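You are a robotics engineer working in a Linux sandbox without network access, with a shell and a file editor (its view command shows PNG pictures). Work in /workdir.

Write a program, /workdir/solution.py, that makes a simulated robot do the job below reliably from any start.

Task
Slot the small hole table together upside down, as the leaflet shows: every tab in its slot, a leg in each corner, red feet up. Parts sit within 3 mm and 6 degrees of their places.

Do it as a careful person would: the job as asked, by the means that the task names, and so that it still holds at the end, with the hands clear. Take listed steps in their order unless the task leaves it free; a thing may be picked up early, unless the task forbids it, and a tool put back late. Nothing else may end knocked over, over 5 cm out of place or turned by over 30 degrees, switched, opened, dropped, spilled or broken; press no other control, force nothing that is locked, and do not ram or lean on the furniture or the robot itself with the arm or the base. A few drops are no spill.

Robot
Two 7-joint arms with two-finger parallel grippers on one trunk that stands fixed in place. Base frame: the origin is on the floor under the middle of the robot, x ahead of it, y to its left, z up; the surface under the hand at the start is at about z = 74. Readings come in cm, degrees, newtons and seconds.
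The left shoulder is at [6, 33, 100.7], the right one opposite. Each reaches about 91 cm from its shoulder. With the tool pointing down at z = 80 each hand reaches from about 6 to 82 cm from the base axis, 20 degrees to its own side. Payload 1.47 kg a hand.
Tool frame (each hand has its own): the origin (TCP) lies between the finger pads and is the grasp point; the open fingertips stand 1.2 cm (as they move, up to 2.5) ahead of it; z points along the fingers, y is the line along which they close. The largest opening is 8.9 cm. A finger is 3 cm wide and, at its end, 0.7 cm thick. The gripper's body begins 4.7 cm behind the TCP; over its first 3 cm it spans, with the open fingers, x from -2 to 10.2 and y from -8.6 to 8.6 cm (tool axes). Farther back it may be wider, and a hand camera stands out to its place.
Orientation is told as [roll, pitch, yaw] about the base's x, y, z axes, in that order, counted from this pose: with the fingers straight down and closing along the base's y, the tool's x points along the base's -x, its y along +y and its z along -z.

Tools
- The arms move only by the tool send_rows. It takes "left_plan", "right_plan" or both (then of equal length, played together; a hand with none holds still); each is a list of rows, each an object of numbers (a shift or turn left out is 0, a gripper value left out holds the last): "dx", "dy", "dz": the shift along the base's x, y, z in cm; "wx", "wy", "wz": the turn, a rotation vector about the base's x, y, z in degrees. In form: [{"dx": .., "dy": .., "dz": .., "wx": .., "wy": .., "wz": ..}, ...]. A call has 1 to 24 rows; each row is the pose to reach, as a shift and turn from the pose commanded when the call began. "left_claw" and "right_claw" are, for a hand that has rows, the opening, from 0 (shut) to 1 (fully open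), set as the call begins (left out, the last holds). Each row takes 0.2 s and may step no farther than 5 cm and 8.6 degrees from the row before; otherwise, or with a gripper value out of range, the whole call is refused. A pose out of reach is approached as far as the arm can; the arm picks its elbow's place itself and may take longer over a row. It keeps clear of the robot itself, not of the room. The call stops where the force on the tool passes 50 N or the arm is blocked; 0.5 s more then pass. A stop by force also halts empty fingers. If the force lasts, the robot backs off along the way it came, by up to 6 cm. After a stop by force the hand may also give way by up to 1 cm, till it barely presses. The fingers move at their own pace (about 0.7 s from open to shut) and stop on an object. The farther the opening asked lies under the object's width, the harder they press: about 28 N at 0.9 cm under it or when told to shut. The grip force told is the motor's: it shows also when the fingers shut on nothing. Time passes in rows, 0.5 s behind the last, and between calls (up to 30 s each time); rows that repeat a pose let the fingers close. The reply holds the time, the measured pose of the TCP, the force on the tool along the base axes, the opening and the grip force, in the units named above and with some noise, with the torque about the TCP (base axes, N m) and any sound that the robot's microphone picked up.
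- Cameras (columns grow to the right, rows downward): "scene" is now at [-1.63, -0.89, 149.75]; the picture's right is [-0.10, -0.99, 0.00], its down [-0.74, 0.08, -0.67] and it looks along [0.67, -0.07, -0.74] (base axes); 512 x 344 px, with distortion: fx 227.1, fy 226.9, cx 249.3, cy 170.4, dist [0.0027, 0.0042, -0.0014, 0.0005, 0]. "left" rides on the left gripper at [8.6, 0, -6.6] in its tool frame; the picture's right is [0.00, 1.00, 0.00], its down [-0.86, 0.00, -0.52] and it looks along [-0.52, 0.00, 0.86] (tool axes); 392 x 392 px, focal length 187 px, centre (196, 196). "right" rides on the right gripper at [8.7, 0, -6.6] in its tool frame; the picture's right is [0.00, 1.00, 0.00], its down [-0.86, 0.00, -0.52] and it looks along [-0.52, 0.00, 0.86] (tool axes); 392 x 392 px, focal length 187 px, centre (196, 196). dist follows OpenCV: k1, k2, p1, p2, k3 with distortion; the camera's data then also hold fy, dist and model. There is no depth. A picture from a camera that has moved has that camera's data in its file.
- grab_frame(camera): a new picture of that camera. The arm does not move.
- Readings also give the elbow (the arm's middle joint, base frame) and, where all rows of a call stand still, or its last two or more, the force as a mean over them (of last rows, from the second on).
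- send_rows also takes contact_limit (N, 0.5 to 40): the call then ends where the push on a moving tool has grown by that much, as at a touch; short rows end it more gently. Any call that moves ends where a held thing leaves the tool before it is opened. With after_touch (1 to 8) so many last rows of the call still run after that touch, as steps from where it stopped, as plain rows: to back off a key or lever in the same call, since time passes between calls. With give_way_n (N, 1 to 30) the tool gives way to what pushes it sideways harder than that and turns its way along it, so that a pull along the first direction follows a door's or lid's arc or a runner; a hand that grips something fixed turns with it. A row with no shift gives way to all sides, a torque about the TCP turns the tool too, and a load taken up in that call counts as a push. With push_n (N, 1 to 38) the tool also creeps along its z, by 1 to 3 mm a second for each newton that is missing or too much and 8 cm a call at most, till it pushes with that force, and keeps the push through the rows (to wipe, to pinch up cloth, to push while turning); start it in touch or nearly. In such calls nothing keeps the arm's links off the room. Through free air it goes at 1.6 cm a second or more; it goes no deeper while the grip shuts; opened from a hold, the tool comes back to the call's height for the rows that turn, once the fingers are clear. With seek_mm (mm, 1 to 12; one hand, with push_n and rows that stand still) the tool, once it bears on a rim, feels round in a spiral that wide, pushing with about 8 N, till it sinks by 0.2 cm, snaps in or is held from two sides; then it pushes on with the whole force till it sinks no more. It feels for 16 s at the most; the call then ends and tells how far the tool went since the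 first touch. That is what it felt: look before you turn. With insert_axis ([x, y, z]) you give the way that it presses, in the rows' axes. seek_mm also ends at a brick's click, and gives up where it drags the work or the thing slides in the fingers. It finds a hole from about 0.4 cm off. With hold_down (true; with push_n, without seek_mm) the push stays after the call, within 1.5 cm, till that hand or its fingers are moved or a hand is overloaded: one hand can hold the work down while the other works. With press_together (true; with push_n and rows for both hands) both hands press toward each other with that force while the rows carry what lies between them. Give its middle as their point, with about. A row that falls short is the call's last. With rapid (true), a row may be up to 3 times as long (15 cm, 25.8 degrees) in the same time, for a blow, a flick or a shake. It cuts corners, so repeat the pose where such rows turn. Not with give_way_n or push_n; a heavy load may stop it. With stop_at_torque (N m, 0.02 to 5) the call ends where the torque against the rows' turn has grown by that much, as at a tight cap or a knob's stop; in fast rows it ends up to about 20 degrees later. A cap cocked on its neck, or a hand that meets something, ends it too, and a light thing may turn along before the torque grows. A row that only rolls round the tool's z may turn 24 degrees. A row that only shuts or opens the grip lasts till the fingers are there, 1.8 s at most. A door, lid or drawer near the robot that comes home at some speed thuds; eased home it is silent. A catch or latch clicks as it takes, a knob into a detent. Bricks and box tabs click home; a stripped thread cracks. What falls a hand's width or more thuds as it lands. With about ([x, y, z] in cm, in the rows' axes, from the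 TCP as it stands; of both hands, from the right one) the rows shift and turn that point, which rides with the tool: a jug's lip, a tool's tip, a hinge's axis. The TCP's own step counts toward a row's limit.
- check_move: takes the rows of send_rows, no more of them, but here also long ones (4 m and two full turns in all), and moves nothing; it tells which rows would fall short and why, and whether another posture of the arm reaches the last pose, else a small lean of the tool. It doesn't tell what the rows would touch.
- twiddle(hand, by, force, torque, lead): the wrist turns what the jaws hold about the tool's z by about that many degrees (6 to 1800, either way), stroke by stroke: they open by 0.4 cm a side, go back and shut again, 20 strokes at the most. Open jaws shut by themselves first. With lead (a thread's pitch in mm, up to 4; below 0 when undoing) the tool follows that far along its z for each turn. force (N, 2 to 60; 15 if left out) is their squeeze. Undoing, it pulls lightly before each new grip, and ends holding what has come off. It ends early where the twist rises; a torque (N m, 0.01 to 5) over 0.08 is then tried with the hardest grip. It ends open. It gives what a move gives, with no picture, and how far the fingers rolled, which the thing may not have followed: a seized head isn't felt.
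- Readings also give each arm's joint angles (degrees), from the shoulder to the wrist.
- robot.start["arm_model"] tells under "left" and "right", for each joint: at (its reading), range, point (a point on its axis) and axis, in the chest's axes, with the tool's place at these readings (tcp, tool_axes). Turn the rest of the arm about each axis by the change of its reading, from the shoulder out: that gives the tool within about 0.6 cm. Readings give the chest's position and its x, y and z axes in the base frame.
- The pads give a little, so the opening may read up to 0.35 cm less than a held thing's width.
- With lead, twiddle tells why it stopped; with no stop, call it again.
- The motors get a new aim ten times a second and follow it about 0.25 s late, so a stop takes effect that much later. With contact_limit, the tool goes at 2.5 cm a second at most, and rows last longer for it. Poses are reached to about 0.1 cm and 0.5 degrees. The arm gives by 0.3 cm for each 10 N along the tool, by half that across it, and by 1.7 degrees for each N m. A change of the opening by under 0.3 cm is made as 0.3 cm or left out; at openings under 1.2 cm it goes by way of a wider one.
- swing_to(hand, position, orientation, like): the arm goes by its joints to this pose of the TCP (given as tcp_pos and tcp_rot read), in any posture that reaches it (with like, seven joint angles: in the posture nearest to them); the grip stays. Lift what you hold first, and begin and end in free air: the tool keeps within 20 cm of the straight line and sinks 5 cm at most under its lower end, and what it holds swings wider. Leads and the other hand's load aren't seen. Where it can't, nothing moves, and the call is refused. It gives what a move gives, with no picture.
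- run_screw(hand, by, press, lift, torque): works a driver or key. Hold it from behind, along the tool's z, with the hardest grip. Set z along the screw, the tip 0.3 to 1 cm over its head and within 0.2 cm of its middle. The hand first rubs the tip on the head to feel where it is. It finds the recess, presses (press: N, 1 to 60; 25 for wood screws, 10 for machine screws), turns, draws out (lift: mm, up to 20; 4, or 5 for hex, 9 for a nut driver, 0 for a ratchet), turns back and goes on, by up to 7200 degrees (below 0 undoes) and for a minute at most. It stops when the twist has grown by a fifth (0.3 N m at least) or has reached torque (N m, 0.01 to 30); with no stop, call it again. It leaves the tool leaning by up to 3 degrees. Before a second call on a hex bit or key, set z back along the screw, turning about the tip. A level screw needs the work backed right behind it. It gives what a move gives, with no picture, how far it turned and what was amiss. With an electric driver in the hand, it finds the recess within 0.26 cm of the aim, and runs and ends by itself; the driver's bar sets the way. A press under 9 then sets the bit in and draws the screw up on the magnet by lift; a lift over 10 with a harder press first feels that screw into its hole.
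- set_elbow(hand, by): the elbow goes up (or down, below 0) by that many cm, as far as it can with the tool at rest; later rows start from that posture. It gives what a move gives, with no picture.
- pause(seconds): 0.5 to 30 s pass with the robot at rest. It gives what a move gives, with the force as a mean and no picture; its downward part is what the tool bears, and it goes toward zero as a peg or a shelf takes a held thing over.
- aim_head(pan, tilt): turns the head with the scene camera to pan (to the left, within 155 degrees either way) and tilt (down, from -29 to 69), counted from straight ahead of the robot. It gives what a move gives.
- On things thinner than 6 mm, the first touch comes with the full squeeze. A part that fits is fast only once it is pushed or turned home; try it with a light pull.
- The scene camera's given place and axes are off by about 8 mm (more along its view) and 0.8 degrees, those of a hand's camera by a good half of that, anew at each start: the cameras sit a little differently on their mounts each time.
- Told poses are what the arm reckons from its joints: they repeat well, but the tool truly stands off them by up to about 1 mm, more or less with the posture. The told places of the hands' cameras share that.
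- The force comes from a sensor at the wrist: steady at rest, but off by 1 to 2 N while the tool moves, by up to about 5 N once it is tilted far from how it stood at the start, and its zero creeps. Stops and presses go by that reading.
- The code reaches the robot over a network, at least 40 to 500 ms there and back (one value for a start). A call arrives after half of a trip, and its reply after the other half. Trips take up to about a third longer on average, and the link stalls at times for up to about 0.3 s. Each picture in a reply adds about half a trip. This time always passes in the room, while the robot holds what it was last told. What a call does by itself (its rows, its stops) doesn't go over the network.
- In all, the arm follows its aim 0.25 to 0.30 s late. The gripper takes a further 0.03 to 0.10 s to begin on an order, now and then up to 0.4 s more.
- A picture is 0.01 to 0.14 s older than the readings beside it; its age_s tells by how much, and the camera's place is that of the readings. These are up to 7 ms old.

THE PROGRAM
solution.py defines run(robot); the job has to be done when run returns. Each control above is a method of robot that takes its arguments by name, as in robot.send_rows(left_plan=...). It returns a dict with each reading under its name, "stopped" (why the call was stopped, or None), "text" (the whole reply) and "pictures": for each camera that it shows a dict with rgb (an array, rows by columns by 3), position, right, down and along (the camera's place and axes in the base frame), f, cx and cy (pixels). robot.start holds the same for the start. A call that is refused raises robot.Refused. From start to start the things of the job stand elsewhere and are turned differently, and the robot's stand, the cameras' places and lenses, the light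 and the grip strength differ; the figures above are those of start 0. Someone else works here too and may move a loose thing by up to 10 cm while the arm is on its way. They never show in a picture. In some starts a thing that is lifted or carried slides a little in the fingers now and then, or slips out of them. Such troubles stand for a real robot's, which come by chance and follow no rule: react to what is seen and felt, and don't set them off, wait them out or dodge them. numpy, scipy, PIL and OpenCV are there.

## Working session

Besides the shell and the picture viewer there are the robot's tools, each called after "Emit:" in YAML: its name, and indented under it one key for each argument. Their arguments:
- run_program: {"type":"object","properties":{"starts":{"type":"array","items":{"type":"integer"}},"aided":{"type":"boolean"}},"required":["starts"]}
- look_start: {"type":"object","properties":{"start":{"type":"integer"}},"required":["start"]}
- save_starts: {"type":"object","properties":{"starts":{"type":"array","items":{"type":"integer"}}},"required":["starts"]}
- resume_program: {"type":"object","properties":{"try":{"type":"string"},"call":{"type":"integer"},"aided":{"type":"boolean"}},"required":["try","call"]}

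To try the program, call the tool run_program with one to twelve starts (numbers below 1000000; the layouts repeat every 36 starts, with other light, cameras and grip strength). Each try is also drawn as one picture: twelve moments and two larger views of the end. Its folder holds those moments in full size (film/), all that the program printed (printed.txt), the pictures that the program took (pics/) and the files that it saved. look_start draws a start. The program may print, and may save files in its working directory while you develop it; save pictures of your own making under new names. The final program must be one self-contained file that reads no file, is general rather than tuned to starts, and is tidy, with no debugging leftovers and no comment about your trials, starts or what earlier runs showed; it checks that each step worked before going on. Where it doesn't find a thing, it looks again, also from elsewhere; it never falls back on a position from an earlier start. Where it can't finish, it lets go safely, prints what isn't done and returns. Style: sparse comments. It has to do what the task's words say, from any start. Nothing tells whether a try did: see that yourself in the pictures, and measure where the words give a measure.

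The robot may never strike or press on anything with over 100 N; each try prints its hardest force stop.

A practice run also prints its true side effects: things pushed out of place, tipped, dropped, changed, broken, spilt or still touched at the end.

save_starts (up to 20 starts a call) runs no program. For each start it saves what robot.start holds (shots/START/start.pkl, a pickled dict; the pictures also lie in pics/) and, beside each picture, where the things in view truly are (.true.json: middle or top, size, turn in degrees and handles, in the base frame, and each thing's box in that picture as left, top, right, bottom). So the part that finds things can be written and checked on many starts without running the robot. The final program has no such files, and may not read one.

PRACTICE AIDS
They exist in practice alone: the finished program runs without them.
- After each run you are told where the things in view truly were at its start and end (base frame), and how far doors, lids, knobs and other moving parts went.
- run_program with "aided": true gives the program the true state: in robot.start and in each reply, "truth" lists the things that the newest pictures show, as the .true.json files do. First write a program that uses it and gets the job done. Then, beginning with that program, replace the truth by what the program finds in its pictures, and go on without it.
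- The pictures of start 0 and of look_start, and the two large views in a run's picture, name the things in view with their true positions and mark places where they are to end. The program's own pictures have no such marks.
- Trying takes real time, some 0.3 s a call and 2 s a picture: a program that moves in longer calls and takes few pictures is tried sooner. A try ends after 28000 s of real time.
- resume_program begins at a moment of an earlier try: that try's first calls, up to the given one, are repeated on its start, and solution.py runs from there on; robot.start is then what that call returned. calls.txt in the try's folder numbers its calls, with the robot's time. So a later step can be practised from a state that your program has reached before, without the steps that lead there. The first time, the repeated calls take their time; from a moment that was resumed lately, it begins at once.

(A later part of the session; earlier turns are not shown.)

```bash
cd /workdir && cat src/31_job.py | sed -n 1,420p
```

```text
# ---------------------------------------------------------------- the job

STIFFNESS = 21.0
PATIENCE = 24

# Heights above its seat at which a part may catch on something. It rests on the first
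# when it is set down 1 cm nearer the plate's middle along the axes in ASIDE.
RIMS = {'long rib': (0.5,), 'cross rib': (4.5, 2.25, 0.5), 'long apron': (5.0, 4.5, 0.5),
        'short apron': (5.0, 4.5, 0.5), 'leg': (4.5,)}
ASIDE = {'long rib': (0, 1), 'cross rib': (1, 1), 'long apron': (0, 1), 'short apron': (1, 0), 'leg': (1, 1)}


class DeadEnd(Exception):
    """The job can't be finished."""


def search_patterns():
    """Sweeps across a part's seat, as shifts and turns, that widen until it finds its way in."""
    for x, turn, reach in ((0, 0, 0.2), (0.1, 0, 0.2), (-0.1, 0, 0.2), (0, 0.6, 0.2), (0, -0.6, 0.2),
                           (0.2, 0, 0.3), (-0.2, 0, 0.3), (0.1, 0.6, 0.3), (-0.1, -0.6, 0.3),
                           (0.1, -0.6, 0.3), (-0.1, 0.6, 0.3), (0.3, 0, 0.3), (-0.3, 0, 0.3)):
        yield [frame(x, 0, 0.3, turn)] + [frame(x, y * reach, 0, turn) for y in (0, 0.5, 1, 0.5, 0, -0.5, -1, -0.5, 0)]


class Job(Scene):
    def __init__(self, robot):
        super().__init__([Hand(robot, side) for side in ('left', 'right')])
        self.robot = robot
        self.busy = self.hands[0]
        self.doubts = []
        self.done = False
        self.moves = collections.Counter()
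        self.chance = np.random.default_rng(0)

    # Moving about

    def holder(self):
        return next((hand for hand in self.hands if hand.held), None)

    def around(self, hand):
        """All that a hand might meet."""
        return self.obstacles() + [TABLE_TOP] + [b for other in self.hands if other is not hand for b in other.boxes()]

    def use(self, hand):
        """Sends every other empty hand out of the way, and unwinds an arm that needs it."""
        for other in self.hands:
            if not other.held and (other.cramped() or other is not hand and not other.at(other.home)):
                self.travel(other, other.home, FULL_OPENING)
                if other.cramped():
                    log('   UNWIND', other.side, other.joints)
                    other.swing(other.home, self.around(other))
        self.busy = hand or self.busy

    def passing_height(self, hand, goal):
        """A load passes as low as it can, an empty hand above all parts."""
        across, lowest = np.hypot(*(goal - hand.pose)[:2, 3]), min(hand.pose[2, 3], goal[2, 3])
        if across < (2 if hand.held else 0.6) and np.linalg.norm(turn_between(hand.pose, goal)) < 3:
            return lowest
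        if across > 10 and not hand.held:
            lowest = max(lowest, TABLE + 16)
        for obstacles in (self.around(hand), self.obstacles() + [TABLE_TOP]):
            for z in np.arange(lowest, TABLE + 35):
                start, end = at_least(hand.pose, z), at_least(goal, z)
                if all(clearance(hand.boxes(pose), obstacles) > 1 for pose in [start] + hand.way(start, end, 2)):
                    return z
        return TABLE + 35

    def travel(self, hand, goal, opening=None):
        """Up, across and down."""
        z = self.passing_height(hand, goal)
        start, end = at_least(hand.pose, z), at_least(goal, z)
        if distance(hand.pose, start) > 0.1 and not hand.move(start, step=3):
            raise Trouble('the hand met something on its way up')
        with self.attempt(hand, goal, 9):
            through = hand.move(end, opening=opening)
            if through and not hand.at(end) and (hand.cramped() or not hand.at(end, 3)):
                hs(hand, '   SWING to %s joints %s from' % (show(end), hand.joints))
                high = TABLE + self.chance.uniform(26, 34)
                hand.move(at_least(hand.pose, high))
                hand.swing(at_least(end, high), self.around(hand))
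                through = hand.move(end)
            if through and hand.at(end) and distance(end, goal) > 0.1:
                through = hand.move(goal, step=2.5, contact_limit=12)
            if not through:
                hs(hand, '   MET on the way to %s at' % show(goal))
                raise Trouble('the hand met something on its way')
            if not hand.at(goal):
                hs(hand, '   SHORT of %s joints %s at' % (show(goal), hand.joints))
                raise OutOfReach('the hand could not get to where it was going')

    @contextlib.contextmanager
    def attempt(self, hand, pose, reach):
        """Notes a failure, so that later plans keep away from that pose."""
        try:
            yield
        except Trouble as trouble:
            if not isinstance(trouble, Slipped):
                self.failed.append(Failure(hand, pose, reach))
            raise

    def withdraw(self):
        """Takes the hands out of whatever they are among."""
        for hand in sorted(self.hands, key=lambda hand: bool(hand.held)):
            if hand.pose[2, 3] < TABLE + 24:
                hand.move(hand.pose, opening=max(2.2, hand.width + 1))
                clear = shifted(hand.pose, *6 * way_out(hand.pose))
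                hand.move(clear, at_least(clear, TABLE + 18), step=2)

    def look_at(self, hand, target, yaw=180, tilt=25, away=28):
        pose = hand.viewpoint(np.maximum(target, (40, -60, 0)), yaw, tilt, away)
        if pose is None:
            return []
        self.use(hand)
        with contextlib.suppress(OutOfReach):
            self.travel(hand, at_least(pose, TABLE + (26 if hand.held else 16)), FULL_OPENING)
        view = hand.look()
        view.blockers += [hand.load().box] if hand.held else []
        return [view]

    def look_around(self, spot, away=25):
        """Views of a spot from above and from several sides."""
        hand = self.holder() or min(self.hands, key=lambda hand: abs(hand.shoulder[1] - spot[1]))
        target = np.r_[spot[:2], TABLE + 3]
        return [view for x, y, tilt in ((0, -11, 30), (0, 0, 25), (0, 11, 30), (10, 0, 20), (0, 0, 55))
                for view in self.look_at(hand, target + (x, y, 0), 180, tilt, away)]

    def glance(self, hand, pose):
        """A view from beside and above a pose of the hand."""
        self.travel(hand, max((shifted(pose, *side * pose[:2, 1], 10) for side in (-8, 8)), key=hand.reserve), 2.2)
        hand.rest()
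        return hand.look()

    # Finding the kit

    def unfold(self):
        for hand in self.hands:
            above = at_least(hand.pose, hand.home[2, 3])
            hand.move(above, frame(*hand.home[:3, 3], *angles(above)), opening=FULL_OPENING)
        for hand in self.hands:
            hand.swing(hand.home, self.around(hand))

    def plate_guesses(self):
        for pan in (0, 25, -25):
            self.use(None)
            self.robot.aim_head(pan=pan, tilt=45)
            view = View(self.robot.grab_frame(camera='scene')['pictures']['scene'])
            area = Area((30, 95), (-50, 50), 0.4)
            yield area.search([view], PLATE_TOP, top_outline('plate'), range(0, 180, 3), 1, 2)[0][0]
        for y in (0, 20, -20):
            yield frame(60, y, TABLE)

    def calibrate(self, hand):
        """Views of the plate from all round, which also tell how the hand's camera sits."""
        for _ in range(3):
            views, plates = [], []
            for x, y, turn, tilt, away in ((0, 0, 0, 30, 30), (0, 0, -90, 30, 27), (0, 0, -50, 0, 27),
                                           (-4, 0, 45, 15, 28), (-8, 8, 0, 10, 34), (0, 14, 0, 30, 28)):
                target = self.plate.pose[:3, 3] + (x, y * hand.outward, 0)
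                for view in self.look_at(hand, target, 180 + turn * hand.outward, tilt, away):
                    views.append(view)
                    plates.append(find_plate([view], Area.around(self.plate.pose, 16), spread=(1, 1, 1, 5, 1, 1)))
                if not any(plates):
                    return []
            plates = [plate for plate in plates if plate]
            mount, self.plate, support = calibrate(plates)
            log('mount', mount, show(self.plate.pose), support, len(plates))
            if len(plates) >= 4 and support > 0.75:
                hand.mount[:] = mount
                return views
            self.plate = Part('plate', frame(*plates[-1].pose[:2, 3], PLATE_TOP, heading(plates[-1].pose)))
        return []

    def survey(self):
        self.unfold()
        for guess in self.plate_guesses():
            self.plate, views = Part('plate', guess), []
            for hand in self.hands:
                seen = self.calibrate(hand)
                if not seen:
                    break
                views += seen
                for x, y, tilt, away in ((0, 28, 30, 28), (6, 28, 35, 42), (-14, 28, 10, 36), (-20, 8, 20, 32)):
                    views += self.look_at(hand, self.plate.pose[:3, 3] + (x, y * hand.outward, 0), 180, tilt, away)
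            else:
                break
        else:
            raise DeadEnd('the plate was not found')
        legs = find_standing_legs(views)
        strips = find_upright_strips(views, Area.around(self.plate.pose, 45), TABLE + RACK_TOP, STRIPS, 20,
                                     [leg.box for leg in legs])
        self.slots = [Part(strip.kind, strip.pose) for strip in strips]
        for kind, places in STEPS.items():
            found = sorted((part for part in legs + strips if part.kind == kind), key=lambda part: -part.support)
            self.loose += found[:len(places)]
            self.missing += [Part(kind, self.plate.pose) for _ in places[len(found):]]
        self.map_table(views)
        log(*[f'{p.kind} {show(p.pose)[:4]} {p.support:.2f}' for p in self.loose], 'missing', [p.kind for p in self.missing])
        keep('survey', dict(views=[slim(v) for v in views], room=self.room))

    def follow_plate(self, views):
        """Updates the plate from views. Returns whether they showed it."""
        blockers = [part.box for part in self.loose + [hand.load() for hand in self.hands if hand.held]]
        plate = refine(self.plate, views, blockers, (0.5, 0.5, 0.03, 3, 0, 0), fitted=self.fitted)
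        log('   plate', show(plate.pose)[:4], round(plate.support, 2), plate.count)
        if plate.support < 0.65 or plate.count < 40:
            found = find_plate(views, Area.around(self.plate.pose, 28), blockers, fitted=self.fitted,
                               yaws=heading(self.plate.pose) + np.arange(-60, 61, 2))
            log('   PLATE SEARCHED', found and show(found.pose))
            plate = found or plate.support > 0.5 and plate.count > 150 and plate
        if plate:
            self.plate = Part('plate', shifted(plate.pose, z=PLATE_TOP - plate.pose[2, 3]))
        return bool(plate)

    def review(self, views, spot):
        """Counts the loose parts near a spot as missing if they don't show where they were."""
        for part in list(self.loose):
            if np.linalg.norm((part.centre - spot)[:2]) < 20:
                spread = (0.3, 0.3, 0.03, 3, 0, 0) if part.upright else (0.3, 0.3, 0.3, 2, 2, 2)
                seen = refit(part, views, self.obstacles(part), spread)
                log('   review', part.kind, show(inverse(part.pose) @ seen.pose), round(seen.support, 2), seen.count)
                if seen.support > 0.55:
                    part.pose = seen.pose
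                elif sum(len(sight.edges) for sight in seen.sights) > 100:
                    self.loose.remove(part)
                    self.missing.append(part)

    def recognise(self, views, spot):
        """Finds as many of the missing parts as show near a spot."""
        while self.missing:
            found = []
            for kind in sorted({part.kind for part in self.missing}):
                hints = [part for part in self.missing + self.slots if part.kind == kind]
                found += Stray(kind, views, self.parts(), self.on_table).find(spot, hints)
                keep('search%04d' % self.robot.n, dict(views=[slim(v) for v in views], known=[bare(p) for p in self.parts()], kind=kind, spot=spot, hints=[bare(p) for p in hints], area=self.area.__dict__, room=self.room))
            found = [part for part in found if clearance([part.box], self.walls + self.obstacles()) > -1.5]
            part = max(found, key=lambda part: part.merit, default=None)
            log('   FOUND', part and (part.kind, show(part.pose), round(part.support, 2), round(float(part.merit), 2)))
            if part is None:
                return
            self.account_for(part)
            self.loose.append(part)

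    def account_for(self, part):
        self.missing.remove(min((lost for lost in self.missing if lost.kind == part.kind),
                                key=lambda lost: distance(lost.pose, part.pose)))

    def look_over(self, views, seats=SEATS):
        """Squares the views with the plate, and tells by them which seats are filled and which strips lean."""
        for view in views:
            seen = refine(self.plate, [view], [part.box for part in self.loose], (0.15, 0.15, 0.15, 0.3, 0.3, 0.3),
                          (3, 2, 1.5), self.fitted)
            if seen.count > 150:
                view.told = self.plate.pose @ inverse(seen.pose) @ view.told
        for seat in seats:
            part, booked = seat.on(self.plate.pose), seat in self.fitted
            sought = any(lost.kind == part.kind for lost in self.missing)
            seen = (booked or sought) and presence(part, views, self.obstacles(part))
            if seen:
                likeness, lean = seen
                log('   check' if booked and likeness > 0.45 and abs(lean) < 2 and len(seats) > 1 else '   CHECK', part.kind, booked, round(likeness, 2), lean)
                if booked and likeness < 0.3:
                    self.fitted.remove(seat)
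                    self.missing.append(part)
                elif not booked and likeness > 0.35:
                    self.fitted.append(seat)
                    self.account_for(part)
                self.crooked = [other for other in self.crooked if other is not seat]
                if seat in self.fitted and abs(lean) > 3:
                    self.crooked.append(seat)

    def take_stock(self, spot):
        """Looks round a spot, and then farther afield, until the plate and all parts are accounted for."""
        grid = self.area.points[8::28, 8::28].reshape(-1, 2)
        grid = [np.r_[point, TABLE] for point in grid[self.on_table(grid)] if np.linalg.norm(point) < 95]
        plate_seen = False
        for away in (25, 33):
            visited, places = [], [spot]
            while places:
                views = self.look_around(places[0], away)
                visited.append(places[0])
                if views:
                    plate_seen |= self.follow_plate(views)
                    if plate_seen and np.linalg.norm((places[0] - self.plate.centre)[:2]) < 16:
                        self.look_over(views)
                    self.review(views, places[0])
                    self.recognise(views, places[0])
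                wanted = [self.plate] * (not plate_seen) + self.missing
                if not wanted:
                    return
                places = sorted([wanted[0].centre] + grid, key=lambda place: np.linalg.norm(place - wanted[0].centre))
                places = [place for place in places if np.linalg.norm((visited - place)[:, :2], axis=1).min() > 8]
        raise DeadEnd(f'a {wanted[0].kind} was not found')

    # Handling

    def sight(self, part, pose, view, spread):
        """The part's pose, nearest to the given one, as a view shows it."""
        seen = refit(Part(part.kind, pose), [view], self.obstacles(part), spread)
        log('   seen', show(inverse(pose) @ seen.pose), round(seen.support, 2), seen.count)
        if seen.support < 0.4:
            raise Trouble(f'the {part.kind} was no longer there')
        part.pose = seen.pose
        return seen.pose

    def approach(self, plan):
        """Brings the open fingers round a part, looking at it on the way in. Returns the part's pose."""
        part, hand, pose, grasp = plan.part, plan.hand, plan.start, plan.grasp
        spread = [0.4, 0.4, 0.01, 3, 0, 0] if part.upright else [0.3, 0.3, 0.2, 1.5, 1.5, 1.5]
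        self.use(hand)
        if grasp.width == STRIP_THICK:
            # The hand will see the strip edge on, which tells little of its place along its length.
            spread[0] = 0.02
            if part.upright:
                pose = self.sight(part, pose, self.glance(hand, pose @ grasp.pose), (0.4, 0.4, 0.01, 3, 0, 2))
        for away in (6, 0):
            for _ in range(3):
                goal = shifted(pose @ grasp.pose, *away * way_out(pose @ grasp.pose))
                if away:
                    self.travel(hand, goal, grasp.opening)
                elif not hand.move(goal, step=2.5, contact_limit=8) and distance(hand.pose, goal) > 0.6:
                    hs(hand, '   met')
                    raise Trouble(f'the fingers met something beside the {part.kind}')
                hand.rest()
                pose, before = self.sight(part, pose, hand.look(), spread), pose
                if distance(pose, before) < (0.3 if away else 0.2):
                    break
        return pose

    def close_on(self, hand, grasp):
        """Shuts the fingers, and once more farther over if they push the part aside."""
        if by_edges(grasp) and not hand.move(hand.pose @ frame(z=-1.4), step=0.15, contact_limit=3):
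            hand.move(hand.pose @ frame(z=0.1))
        free = hand.force
        hand.grip(0)
        for _ in range(2):
            sideways = (hand.force - free) @ hand.pose[:3, 1]
            hs(hand, '   gripped %.1f' % sideways)
            if abs(sideways) > 3 and not by_edges(grasp):
                hand.move(hand.pose @ frame(y=np.sign(sideways) * 0.2), opening=grasp.width + 1)
                hand.grip(0)

    def grasp(self, plan):
        part, hand, grasp = plan.part, plan.hand, plan.grasp
        log('take', part.kind, hand.side, show(plan.start), 'grasp', show(grasp.pose), 'merit', round(plan.merit, 1))
        with self.attempt(hand, plan.start @ grasp.pose, 1.3):
            pose = self.approach(plan)
            self.close_on(hand, grasp)
            offset = inverse(hand.pose) @ pose @ grasp.pose
            if hand.width > grasp.width + 0.1 and not np.allclose(grasp.pose, grasp.hold):
                # The part needs room to turn into line with the fingers.
                hand.move(shifted(hand.pose, *1.2 * way_out(hand.pose)), step=0.4)
                hs(hand, '   eased')
            if abs(hand.width - grasp.width) > min(0.7, 0.6 * grasp.width):
                raise Trouble(f'the fingers missed the {part.kind}')
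        hand.held = Part(part.kind, frame(offset[0, 3], 0, offset[2, 3], tilt=angles(offset)[1]) @ inverse(grasp.hold))
        hand.grasp = grasp

    def take(self, plan):
        hand = plan.hand
        self.grasp(plan)
        self.loose.remove(plan.part)
        if not hand.move(shifted(hand.pose, *2 * way_out(hand.pose)), step=1, contact_limit=20):
            self.loose.append(self.let_go(hand))
            raise Trouble(f'the {plan.part.kind} did not come free')

    def let_go(self, hand):
        part, hand.held = hand.load(), None
        self.draw_off(hand, hand.grasp)
        return part

    def draw_off(self, hand, grasp):
        """Opens and backs away. A strip is first left to stop swaying between the barely open fingers."""
        if grasp.width == STRIP_THICK:
            hand.grip(0.8)
            hand.rest(1.5)
        hand.grip(grasp.width + 1.4)
        hand.move(shifted(hand.pose, *4.5 * way_out(hand.pose)), step=1.5)

    def set_down(self, hand, depth, force=4):
        """Lowers the hand gently, by depth at most. Returns whether it touched."""
        touched = not hand.move(shifted(hand.pose, z=-depth), step=0.15, contact_limit=force)
        hs(hand, '   down')
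        return touched

    def check_grip(self, hand, view):
        """Updates the held part's place in the fingers from the hand's own picture."""
        spread, reaches = (0.03, 0.05, 0.02, 0.3, 0.1, 0.02), (4, 3, 2, 1.5)
        if hand.held.kind == 'leg':
            spread, reaches = (0.3, 0.05, 0.05, 0.5, 0.5, 0.2), (8, 5, 3, 2, 1.5)
        elif by_edges(hand.grasp):
            spread, reaches = (0.4, 0.2, 0.1, 4, 0.5, 3), (8, 5, 3, 2, 1.5)
        seen = refine(hand.load(), [view], (), spread, reaches)
        log('   grip', show(inverse(hand.load().pose) @ seen.pose), round(seen.support, 2), seen.count)
        hand.held.pose = inverse(hand.pose) @ seen.pose
        return seen.support

    def line_up(self, hand, place):
        """Holds the part at a place that is counted from the plate, going by the camera."""
        for _ in range(4):
            self.travel(hand, self.plate.pose @ place @ inverse(hand.held.pose))
            hand.rest()
            view = hand.look()
            self.check_grip(hand, view)
            stash(self, hand, view)
            if not self.follow_plate([view]):
                raise Trouble('the plate did not show')
            log('   miss', show(inverse(self.plate.pose @ place) @ hand.load().pose))
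            if distance(self.plate.pose @ place, hand.load().pose) < 0.35:
                return
        raise Trouble(f'the {hand.held.kind} could not be lined up')

    def sound(self, hand, seat):
        """Sets the part down beside its seat to feel how low it hangs in the fingers."""
        kind = hand.held.kind
        x, y = np.where(seat[:2, 3] > 0, -1, 1) * ASIDE[kind]
        landing = shifted(seat, x, y, RIMS[kind][0])
        height = 1.6 if kind == 'leg' else 3.2
        self.line_up(hand, shifted(landing, z=height))
```

```bash
cd /workdir && cat src/31_job.py | sed -n 420,740p
```

```text
        self.line_up(hand, shifted(landing, z=height))
        if not self.set_down(hand, height + 1):
            raise Trouble(f'the {kind} touched nothing')
        level = (self.plate.pose @ landing)[2, 3]
        if kind != 'leg' and abs(hand.load().pose[2, 3] - level) > 0.2:
            # A firmer push turns a strip that hangs askew until it rests on both sides.
            self.set_down(hand, 3.5, 11)
        log('   SAG', round(hand.load().pose[2, 3] - level, 2))
        hand.held.pose = inverse(hand.pose) @ shifted(hand.load().pose, z=level - hand.load().pose[2, 3])
        hand.move(shifted(hand.pose, z=0.7))

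    def feel_in(self, hand, target):
        """Lowers the part into its seat under a light load, sweeping it wherever it catches."""
        kind, free, patterns = hand.held.kind, hand.force, search_patterns()
        to_hand, offset, aim = inverse(hand.held.pose), frame(), RIMS[kind][0] + 0.7
        home, caught = 0.2, False
        outward = np.sign((target - self.plate.pose)[:3, 3] @ target[:3, 1]) * ('apron' in kind)

        def pose(height, shift):
            return target @ frame(y=0.2 * outward * (height > 1), z=height) @ shift @ to_hand

        hand.move(pose(aim, offset))
        for _ in range(50):
            height, load = hand.load().pose[2, 3] - target[2, 3], hand.force[2] - free[2]
            log('     ', show(inverse(target) @ hand.load().pose @ frame(z=-5)) + [0, 0, 5, 0, 0, 0], 'F', (hand.force - free) @ target[:3, :3], 'aim', round(aim, 2), (hand.stopped or '')[:30])
            if load < 3:
                stops = [rim + gap for rim in RIMS[kind] for gap in (0.25, -0.25) if rim + gap < aim - 0.2]
                lower = max(stops + [0.15]) if aim > 0.5 else aim - (5.5 - load) / STIFFNESS
                if lower < -1.2:
                    break
                poses = [pose(z, offset) for z in np.linspace(aim, lower, int((aim - lower) / 0.5) + 2)[1:]]
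                through = hand.play(poses + poses[-1:], **({'contact_limit': 12} if aim - lower > 0.6 else {}))
                aim = lower if through else hand.load().pose[2, 3] - target[2, 3]
            elif height < home:
                return height > -0.3
            elif load > 10:
                aim += (load - 5.5) / STIFFNESS
                hand.play([pose(aim, offset)] * 2)
            else:
                sweep = next(patterns, None)
                if sweep is None:
                    break
                if height < 0.8 and not caught:
                    home, caught = min(home, height - 0.3), True
                offset = sweep[-1]
                hand.play([pose(aim, shift) for shift in sweep + [offset]])
        return False

    def fit_part(self, seat, plan):
        hand, kind = plan.hand, seat.kind
        place = nearest_alike(kind, seat.pose, inverse(self.plate.pose) @ plan.end)
        # Legs that are in already leave a strip no room to be set down beside its seat.
        crowded = kind != 'leg' and any(other.kind == 'leg' for other in self.fitted)
        if not hand.held:
            self.take(plan)
        for _ in range(3):
            if not crowded:
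                self.sound(hand, place)
            self.line_up(hand, shifted(place, *place[:2, 3] * 0.04 * crowded, RIMS[kind][0] + 0.7))
            if self.feel_in(hand, self.plate.pose @ place):
                break
            log('   RETRY')
            height = (hand.load().pose - self.plate.pose @ place)[2, 3]
            hand.move(shifted(hand.pose, z=RIMS[kind][0] + 1.6 - height), step=1)
        else:
            raise Trouble(f'the {kind} did not go into its seat')
        self.fitted.append(seat)
        log('   FITTED', kind)
        release = hand.pose
        self.let_go(hand)
        views = [self.glance(hand, release)]
        if not self.follow_plate(views):
            raise Trouble('the plate did not show')
        self.look_over(views, [seat])

    def park(self, plan):
        """Carries out a plan that ends on the bare table."""
        hand, kind = plan.hand, plan.part.kind
        log('park at', show(plan.end))
        if not hand.held:
            self.take(plan)
        self.travel(hand, shifted(plan.end, z=4) @ inverse(hand.held.pose))
        if not self.set_down(hand, 5.5, 4 if kind == 'leg' else 10):
            self.room[np.linalg.norm(self.area.points - hand.load().centre[:2], axis=2) < 4] = 0
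            raise Trouble(f'the {kind} touched nothing')
        part = Part(kind, plan.end)
        (self.loose if part.upright else self.missing).append(part)
        self.let_go(hand)

    def set_aside(self, hand):
        """Sets down the part that a hand holds: on the table, or for want of room on the plate."""
        part, ways = hand.load(), [present_hold(hand)]
        plan = None if by_edges(hand.grasp) else self.parking_plan(ways) or self.parking_plan(ways, look_ahead=False)
        plan = plan or self.parking_plan(ways, 90, look_ahead=False) or self.parking_plan(ways, 135, look_ahead=False)
        if plan:
            return self.park(plan)
        self.travel(hand, shifted(hand.pose, *self.plate.centre + (0, 0, 20) - part.centre))
        if not self.set_down(hand, 21):
            raise Trouble(f'the {part.kind} touched nothing')
        self.missing.append(self.let_go(hand))

    def hand_over(self, way, offer):
        """Picks up a flat strip by its edges and passes it to the other hand."""
        giver, kind = way.hand, way.part.kind
        log('hand over at', show(offer.part.pose))
        self.take(way)
        self.travel(giver, offer.part.pose @ inverse(giver.held.pose))
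        giver.rest()
        if self.check_grip(giver, giver.look()) < 0.45:
            raise Trouble(f'the {kind} swung round in the fingers')
        self.grasp(offer._replace(part=giver.load(), start=nearest_alike(kind, giver.load().pose, offer.start)))
        giver.held = None
        giver.grip(way.grasp.opening)
        giver.move(giver.pose @ frame(z=9), step=1.5)
        self.use(offer.hand)
        if kind == self.due() and not self.crooked and not any(map(self.astray, self.loose)):
            seat, plan = self.pairing([[present_hold(offer.hand)]], self.open_seats(kind), self.plate.pose)[1][0]
            if plan and not plan.blocking:
                self.fit_part(seat, plan)

    def varied(self, grasps):
        """Grasps in an order that changes more, the longer the work has been stuck."""
        spread = max(0, self.moves[len(self.fitted)] - 3) / 2
        return [grasp._replace(cost=grasp.cost + spread * self.chance.random()) for grasp in grasps]

    def rescue(self, part):
        """One move toward getting a part to stand on the bare table, within reach."""
        log('RESCUE', part.kind, show(part.pose))
        if clearance([part.box], self.obstacles(part)) < -1.5:
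            self.loose.remove(part)
            return self.missing.append(part)
        ways, flat = (self.ways_to_hold(part, self.varied(grasps(part.kind))) for grasps in (rescue_grasps, edge_grasps))
        moves = []
        for way in [way for way in flat if not way.blocking][:6]:
            offer = self.handover_plan(way)
            if offer:
                moves.append((way.merit - 3, self.hand_over, way, offer))
                break
        for options, roll, detour in ((ways, 0, 0), (flat, 90, 7), (ways, 90 if part.kind == 'leg' else 135, 6)):
            if options and all(move[0] < options[0].merit - detour for move in moves):
                plan = self.parking_plan(options, roll)
                moves += [(plan.merit - detour, self.park, plan)] if plan else []
        tried = []
        for way in sorted(flat + ways, key=lambda way: -way.merit):
            for other in way.blocking:
                if other not in tried and all(move[0] < way.merit - 2 for move in moves):
                    tried.append(other)
                    plan = self.clearing_plan(other, swept(way))
                    moves += [(way.merit - 2, self.park, plan)] if plan else []
        resort = -9 - self.moves[len(self.fitted)] / 2
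        if all(move[0] < resort for move in moves):
            plan = self.shove_plan(part, self.chance)
            moves += [(resort, self.shove, plan)] if plan else []
            beside = self.fitted and clearance([part.box], [self.plate.box]) < 1.5
            goal = self.place_away_from(part) if beside else None
            moves += [] if goal is None else [(resort + self.chance.normal(), self.drag_plate, goal)]
        if not moves:
            raise Trouble(f'the fingers had no room at a {part.kind}')
        _, move, *arguments = max(moves, key=lambda move: move[0])
        move(*arguments)
        if part in self.loose:
            self.doubts.append(part.centre)

    def shove(self, plan):
        """Pushes a part along with the closed fingertips, just above what it lies on."""
        part, hand, poses = plan.part, plan.hand, plan.poses
        if plan.blocking:
            return self.clear_away(plan.blocking[0], plan.path)
        log('SHOVE', hand.side, show(poses[0]), show(poses[-1]))
        self.failed.append(Failure(hand, poses[0], 1.3))
        self.use(hand)
        self.travel(hand, shifted(poses[0], z=1), 0)
        rise = (hand.pose - poses[0])[2, 3] + 0.1 if self.set_down(hand, 1.4, 3) else 0
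        hand.move(shifted(poses[0], z=rise))
        if hand.play([shifted(pose, z=rise) for pose in poses[1:] + poses[-1:]], contact_limit=10):
            part.pose = plan.motion @ part.pose
        hs(hand, '   shoved')
        back = shifted(hand.pose, *(poses[0] - poses[1])[:2, 3])
        hand.move(back, shifted(back, z=4), step=1)

    def clear_away(self, leg, keep_clear):
        plan = self.clearing_plan(leg, keep_clear)
        if plan is None:
            raise Trouble('a leg stood in the way')
        self.park(plan)

    def straighten(self, seat):
        """Closes the fingers on a strip that leans in its slots."""
        ways = self.ways_to_hold(seat.on(self.plate.pose), self.varied(straightening_grasps()))
        log('STRAIGHTEN', seat.kind, len(ways))
        if not ways:
            raise Trouble(f'a {seat.kind} leaned where no hand could get at it')
        hand, grasp = ways[0].hand, ways[0].grasp
        if ways[0].blocking:
            return self.clear_away(ways[0].blocking[0], swept(ways[0]))
        place = inverse(self.plate.pose) @ ways[0].start @ grasp.pose
        self.use(hand)
        self.travel(hand, shifted(self.plate.pose @ place, z=5), grasp.opening)
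        hand.rest()
        if not self.follow_plate([hand.look()]):
            raise Trouble('the plate did not show')
        self.travel(hand, self.plate.pose @ place)
        hand.grip(0)
        self.draw_off(hand, grasp)
        self.doubts.append(self.plate.centre)

    def drag_plate(self, goal):
        """Draws the plate along by a strip that stands in it."""
        log('drag to', show(goal)[:4])
        corridor = self.corridor(goal)
        for leg in self.loose_legs():
            if clearance(corridor, [leg.box]) < 2:
                return self.clear_away(leg, corridor)
        shift = (goal - self.plate.pose)[:2, 3]
        ways = [way._replace(merit=way.merit + way.hand.ease(shifted(way.start @ way.grasp.hold, *shift)))
                for part in self.assembly() if part.kind in STRIPS for way in self.ways_to_hold(part)]
        plan = max(ways, key=lambda way: way.merit, default=None)
        if plan is None or plan.merit == -np.inf:
            raise Trouble('the plate could not be drawn nearer')
        if plan.blocking:
            return self.clear_away(plan.blocking[0], swept(plan))
        hand = plan.hand
        self.grasp(plan)
        try:
            # Drawn lengthwise, the strip creeps in the fingers and would ride up out of its slots.
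            end = shifted(hand.aim, *shift, -0.1 - 0.06 * abs(shift @ plan.start[:2, 0]))
            eased = shifted(end, *-0.2 * shift / np.linalg.norm(shift))
            hand.play(hand.way(hand.aim, end, 0.8) + [end, end, eased, eased])
            hs(hand, '   dragged')
            self.plate = Part('plate', shifted(self.plate.pose, *(hand.load().pose - plan.part.pose)[:2, 3]))
            self.let_go(hand)
        except Slipped:
            raise Trouble('the plate was not drawn along') from None
        self.doubts.append(self.plate.centre)

    # The steps

    def advance(self, kind):
        """Fits a part of that kind, or makes a move that this needs first."""
        parts, seats = [part for part in self.loose if part.kind == kind], self.open_seats(kind)
        pairs = self.pairing([self.ways_to_hold(part) for part in parts], seats, self.plate.pose)[1]
        pairs = [(seat, plan) for seat, plan in pairs if plan]
        if not pairs:
            return self.rescue(parts[0])
        seat, plan = max(pairs, key=lambda pair: pair[1].merit)
        if plan.blocking:
            return self.clear_away(plan.blocking[0], swept(plan))
        self.fit_part(seat, plan)

    def check_work(self):
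        views = self.look_around(self.plate.centre)
        if not self.follow_plate(views):
            raise Trouble('the plate did not show')
        self.look_over(views)
        keep('final', dict(views=[slim(v) for v in views], plate=self.plate.pose))
        self.done = not (self.missing or self.crooked)

    def step(self):
        while self.missing or self.doubts:
            spot = self.missing[0].centre if self.missing else self.doubts[0]
            self.withdraw()
            self.take_stock(spot)
            self.doubts = [other for other in self.doubts if np.linalg.norm((other - spot)[:2]) > 10]
        checkpoint(self)
        if self.holder():
            return self.unload()
        for part in self.loose:
            if self.astray(part):
                return self.rescue(part)
        if self.crooked:
            return self.straighten(self.crooked[0])
        if self.due() is None:
            return self.check_work()
        goal = self.working_place() if self.fitted else self.plate.pose
        if distance(goal, self.plate.pose) > 1:
            return self.drag_plate(goal)
        self.advance(self.due())

    def work(self):
        last = 'no move brought it further'
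        while not self.done:
            self.moves[len(self.fitted)] += 1
            if self.moves[len(self.fitted)] > PATIENCE:
                raise DeadEnd(last)
            try:
                self.step() if self.area else self.survey()
            except (Trouble, self.robot.Refused) as trouble:
                log('TROUBLE', trouble)
                print('Setback:', trouble)
                last = str(trouble)
                self.doubts.append(self.busy.pose[:3, 3])
                if isinstance(trouble, Slipped):
                    self.missing.append(trouble.part)

    def leave(self):
        """Sets down whatever is held and takes the hands clear."""
        for move in (self.withdraw, self.unload, self.withdraw, lambda: self.use(None)):
            try:
                move()
            except (Trouble, DeadEnd, self.robot.Refused) as trouble:
                print('Setback:', trouble)

    def unload(self):
        if self.holder():
            self.set_aside(self.holder())


def run(robot):
    job = make_job(robot)
    try:
        job.work()
    except DeadEnd as reason:
        log('GAVE UP', reason)
        undone = [f'{len(job.open_seats(kind))} x {kind}' for kind in STEPS if job.open_seats(kind)]
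        print(f'Not done: {", ".join(undone) or "the last check"} ({reason}).')
    else:
        log('DONE')
        print('The table is assembled.')
    job.leave()
```

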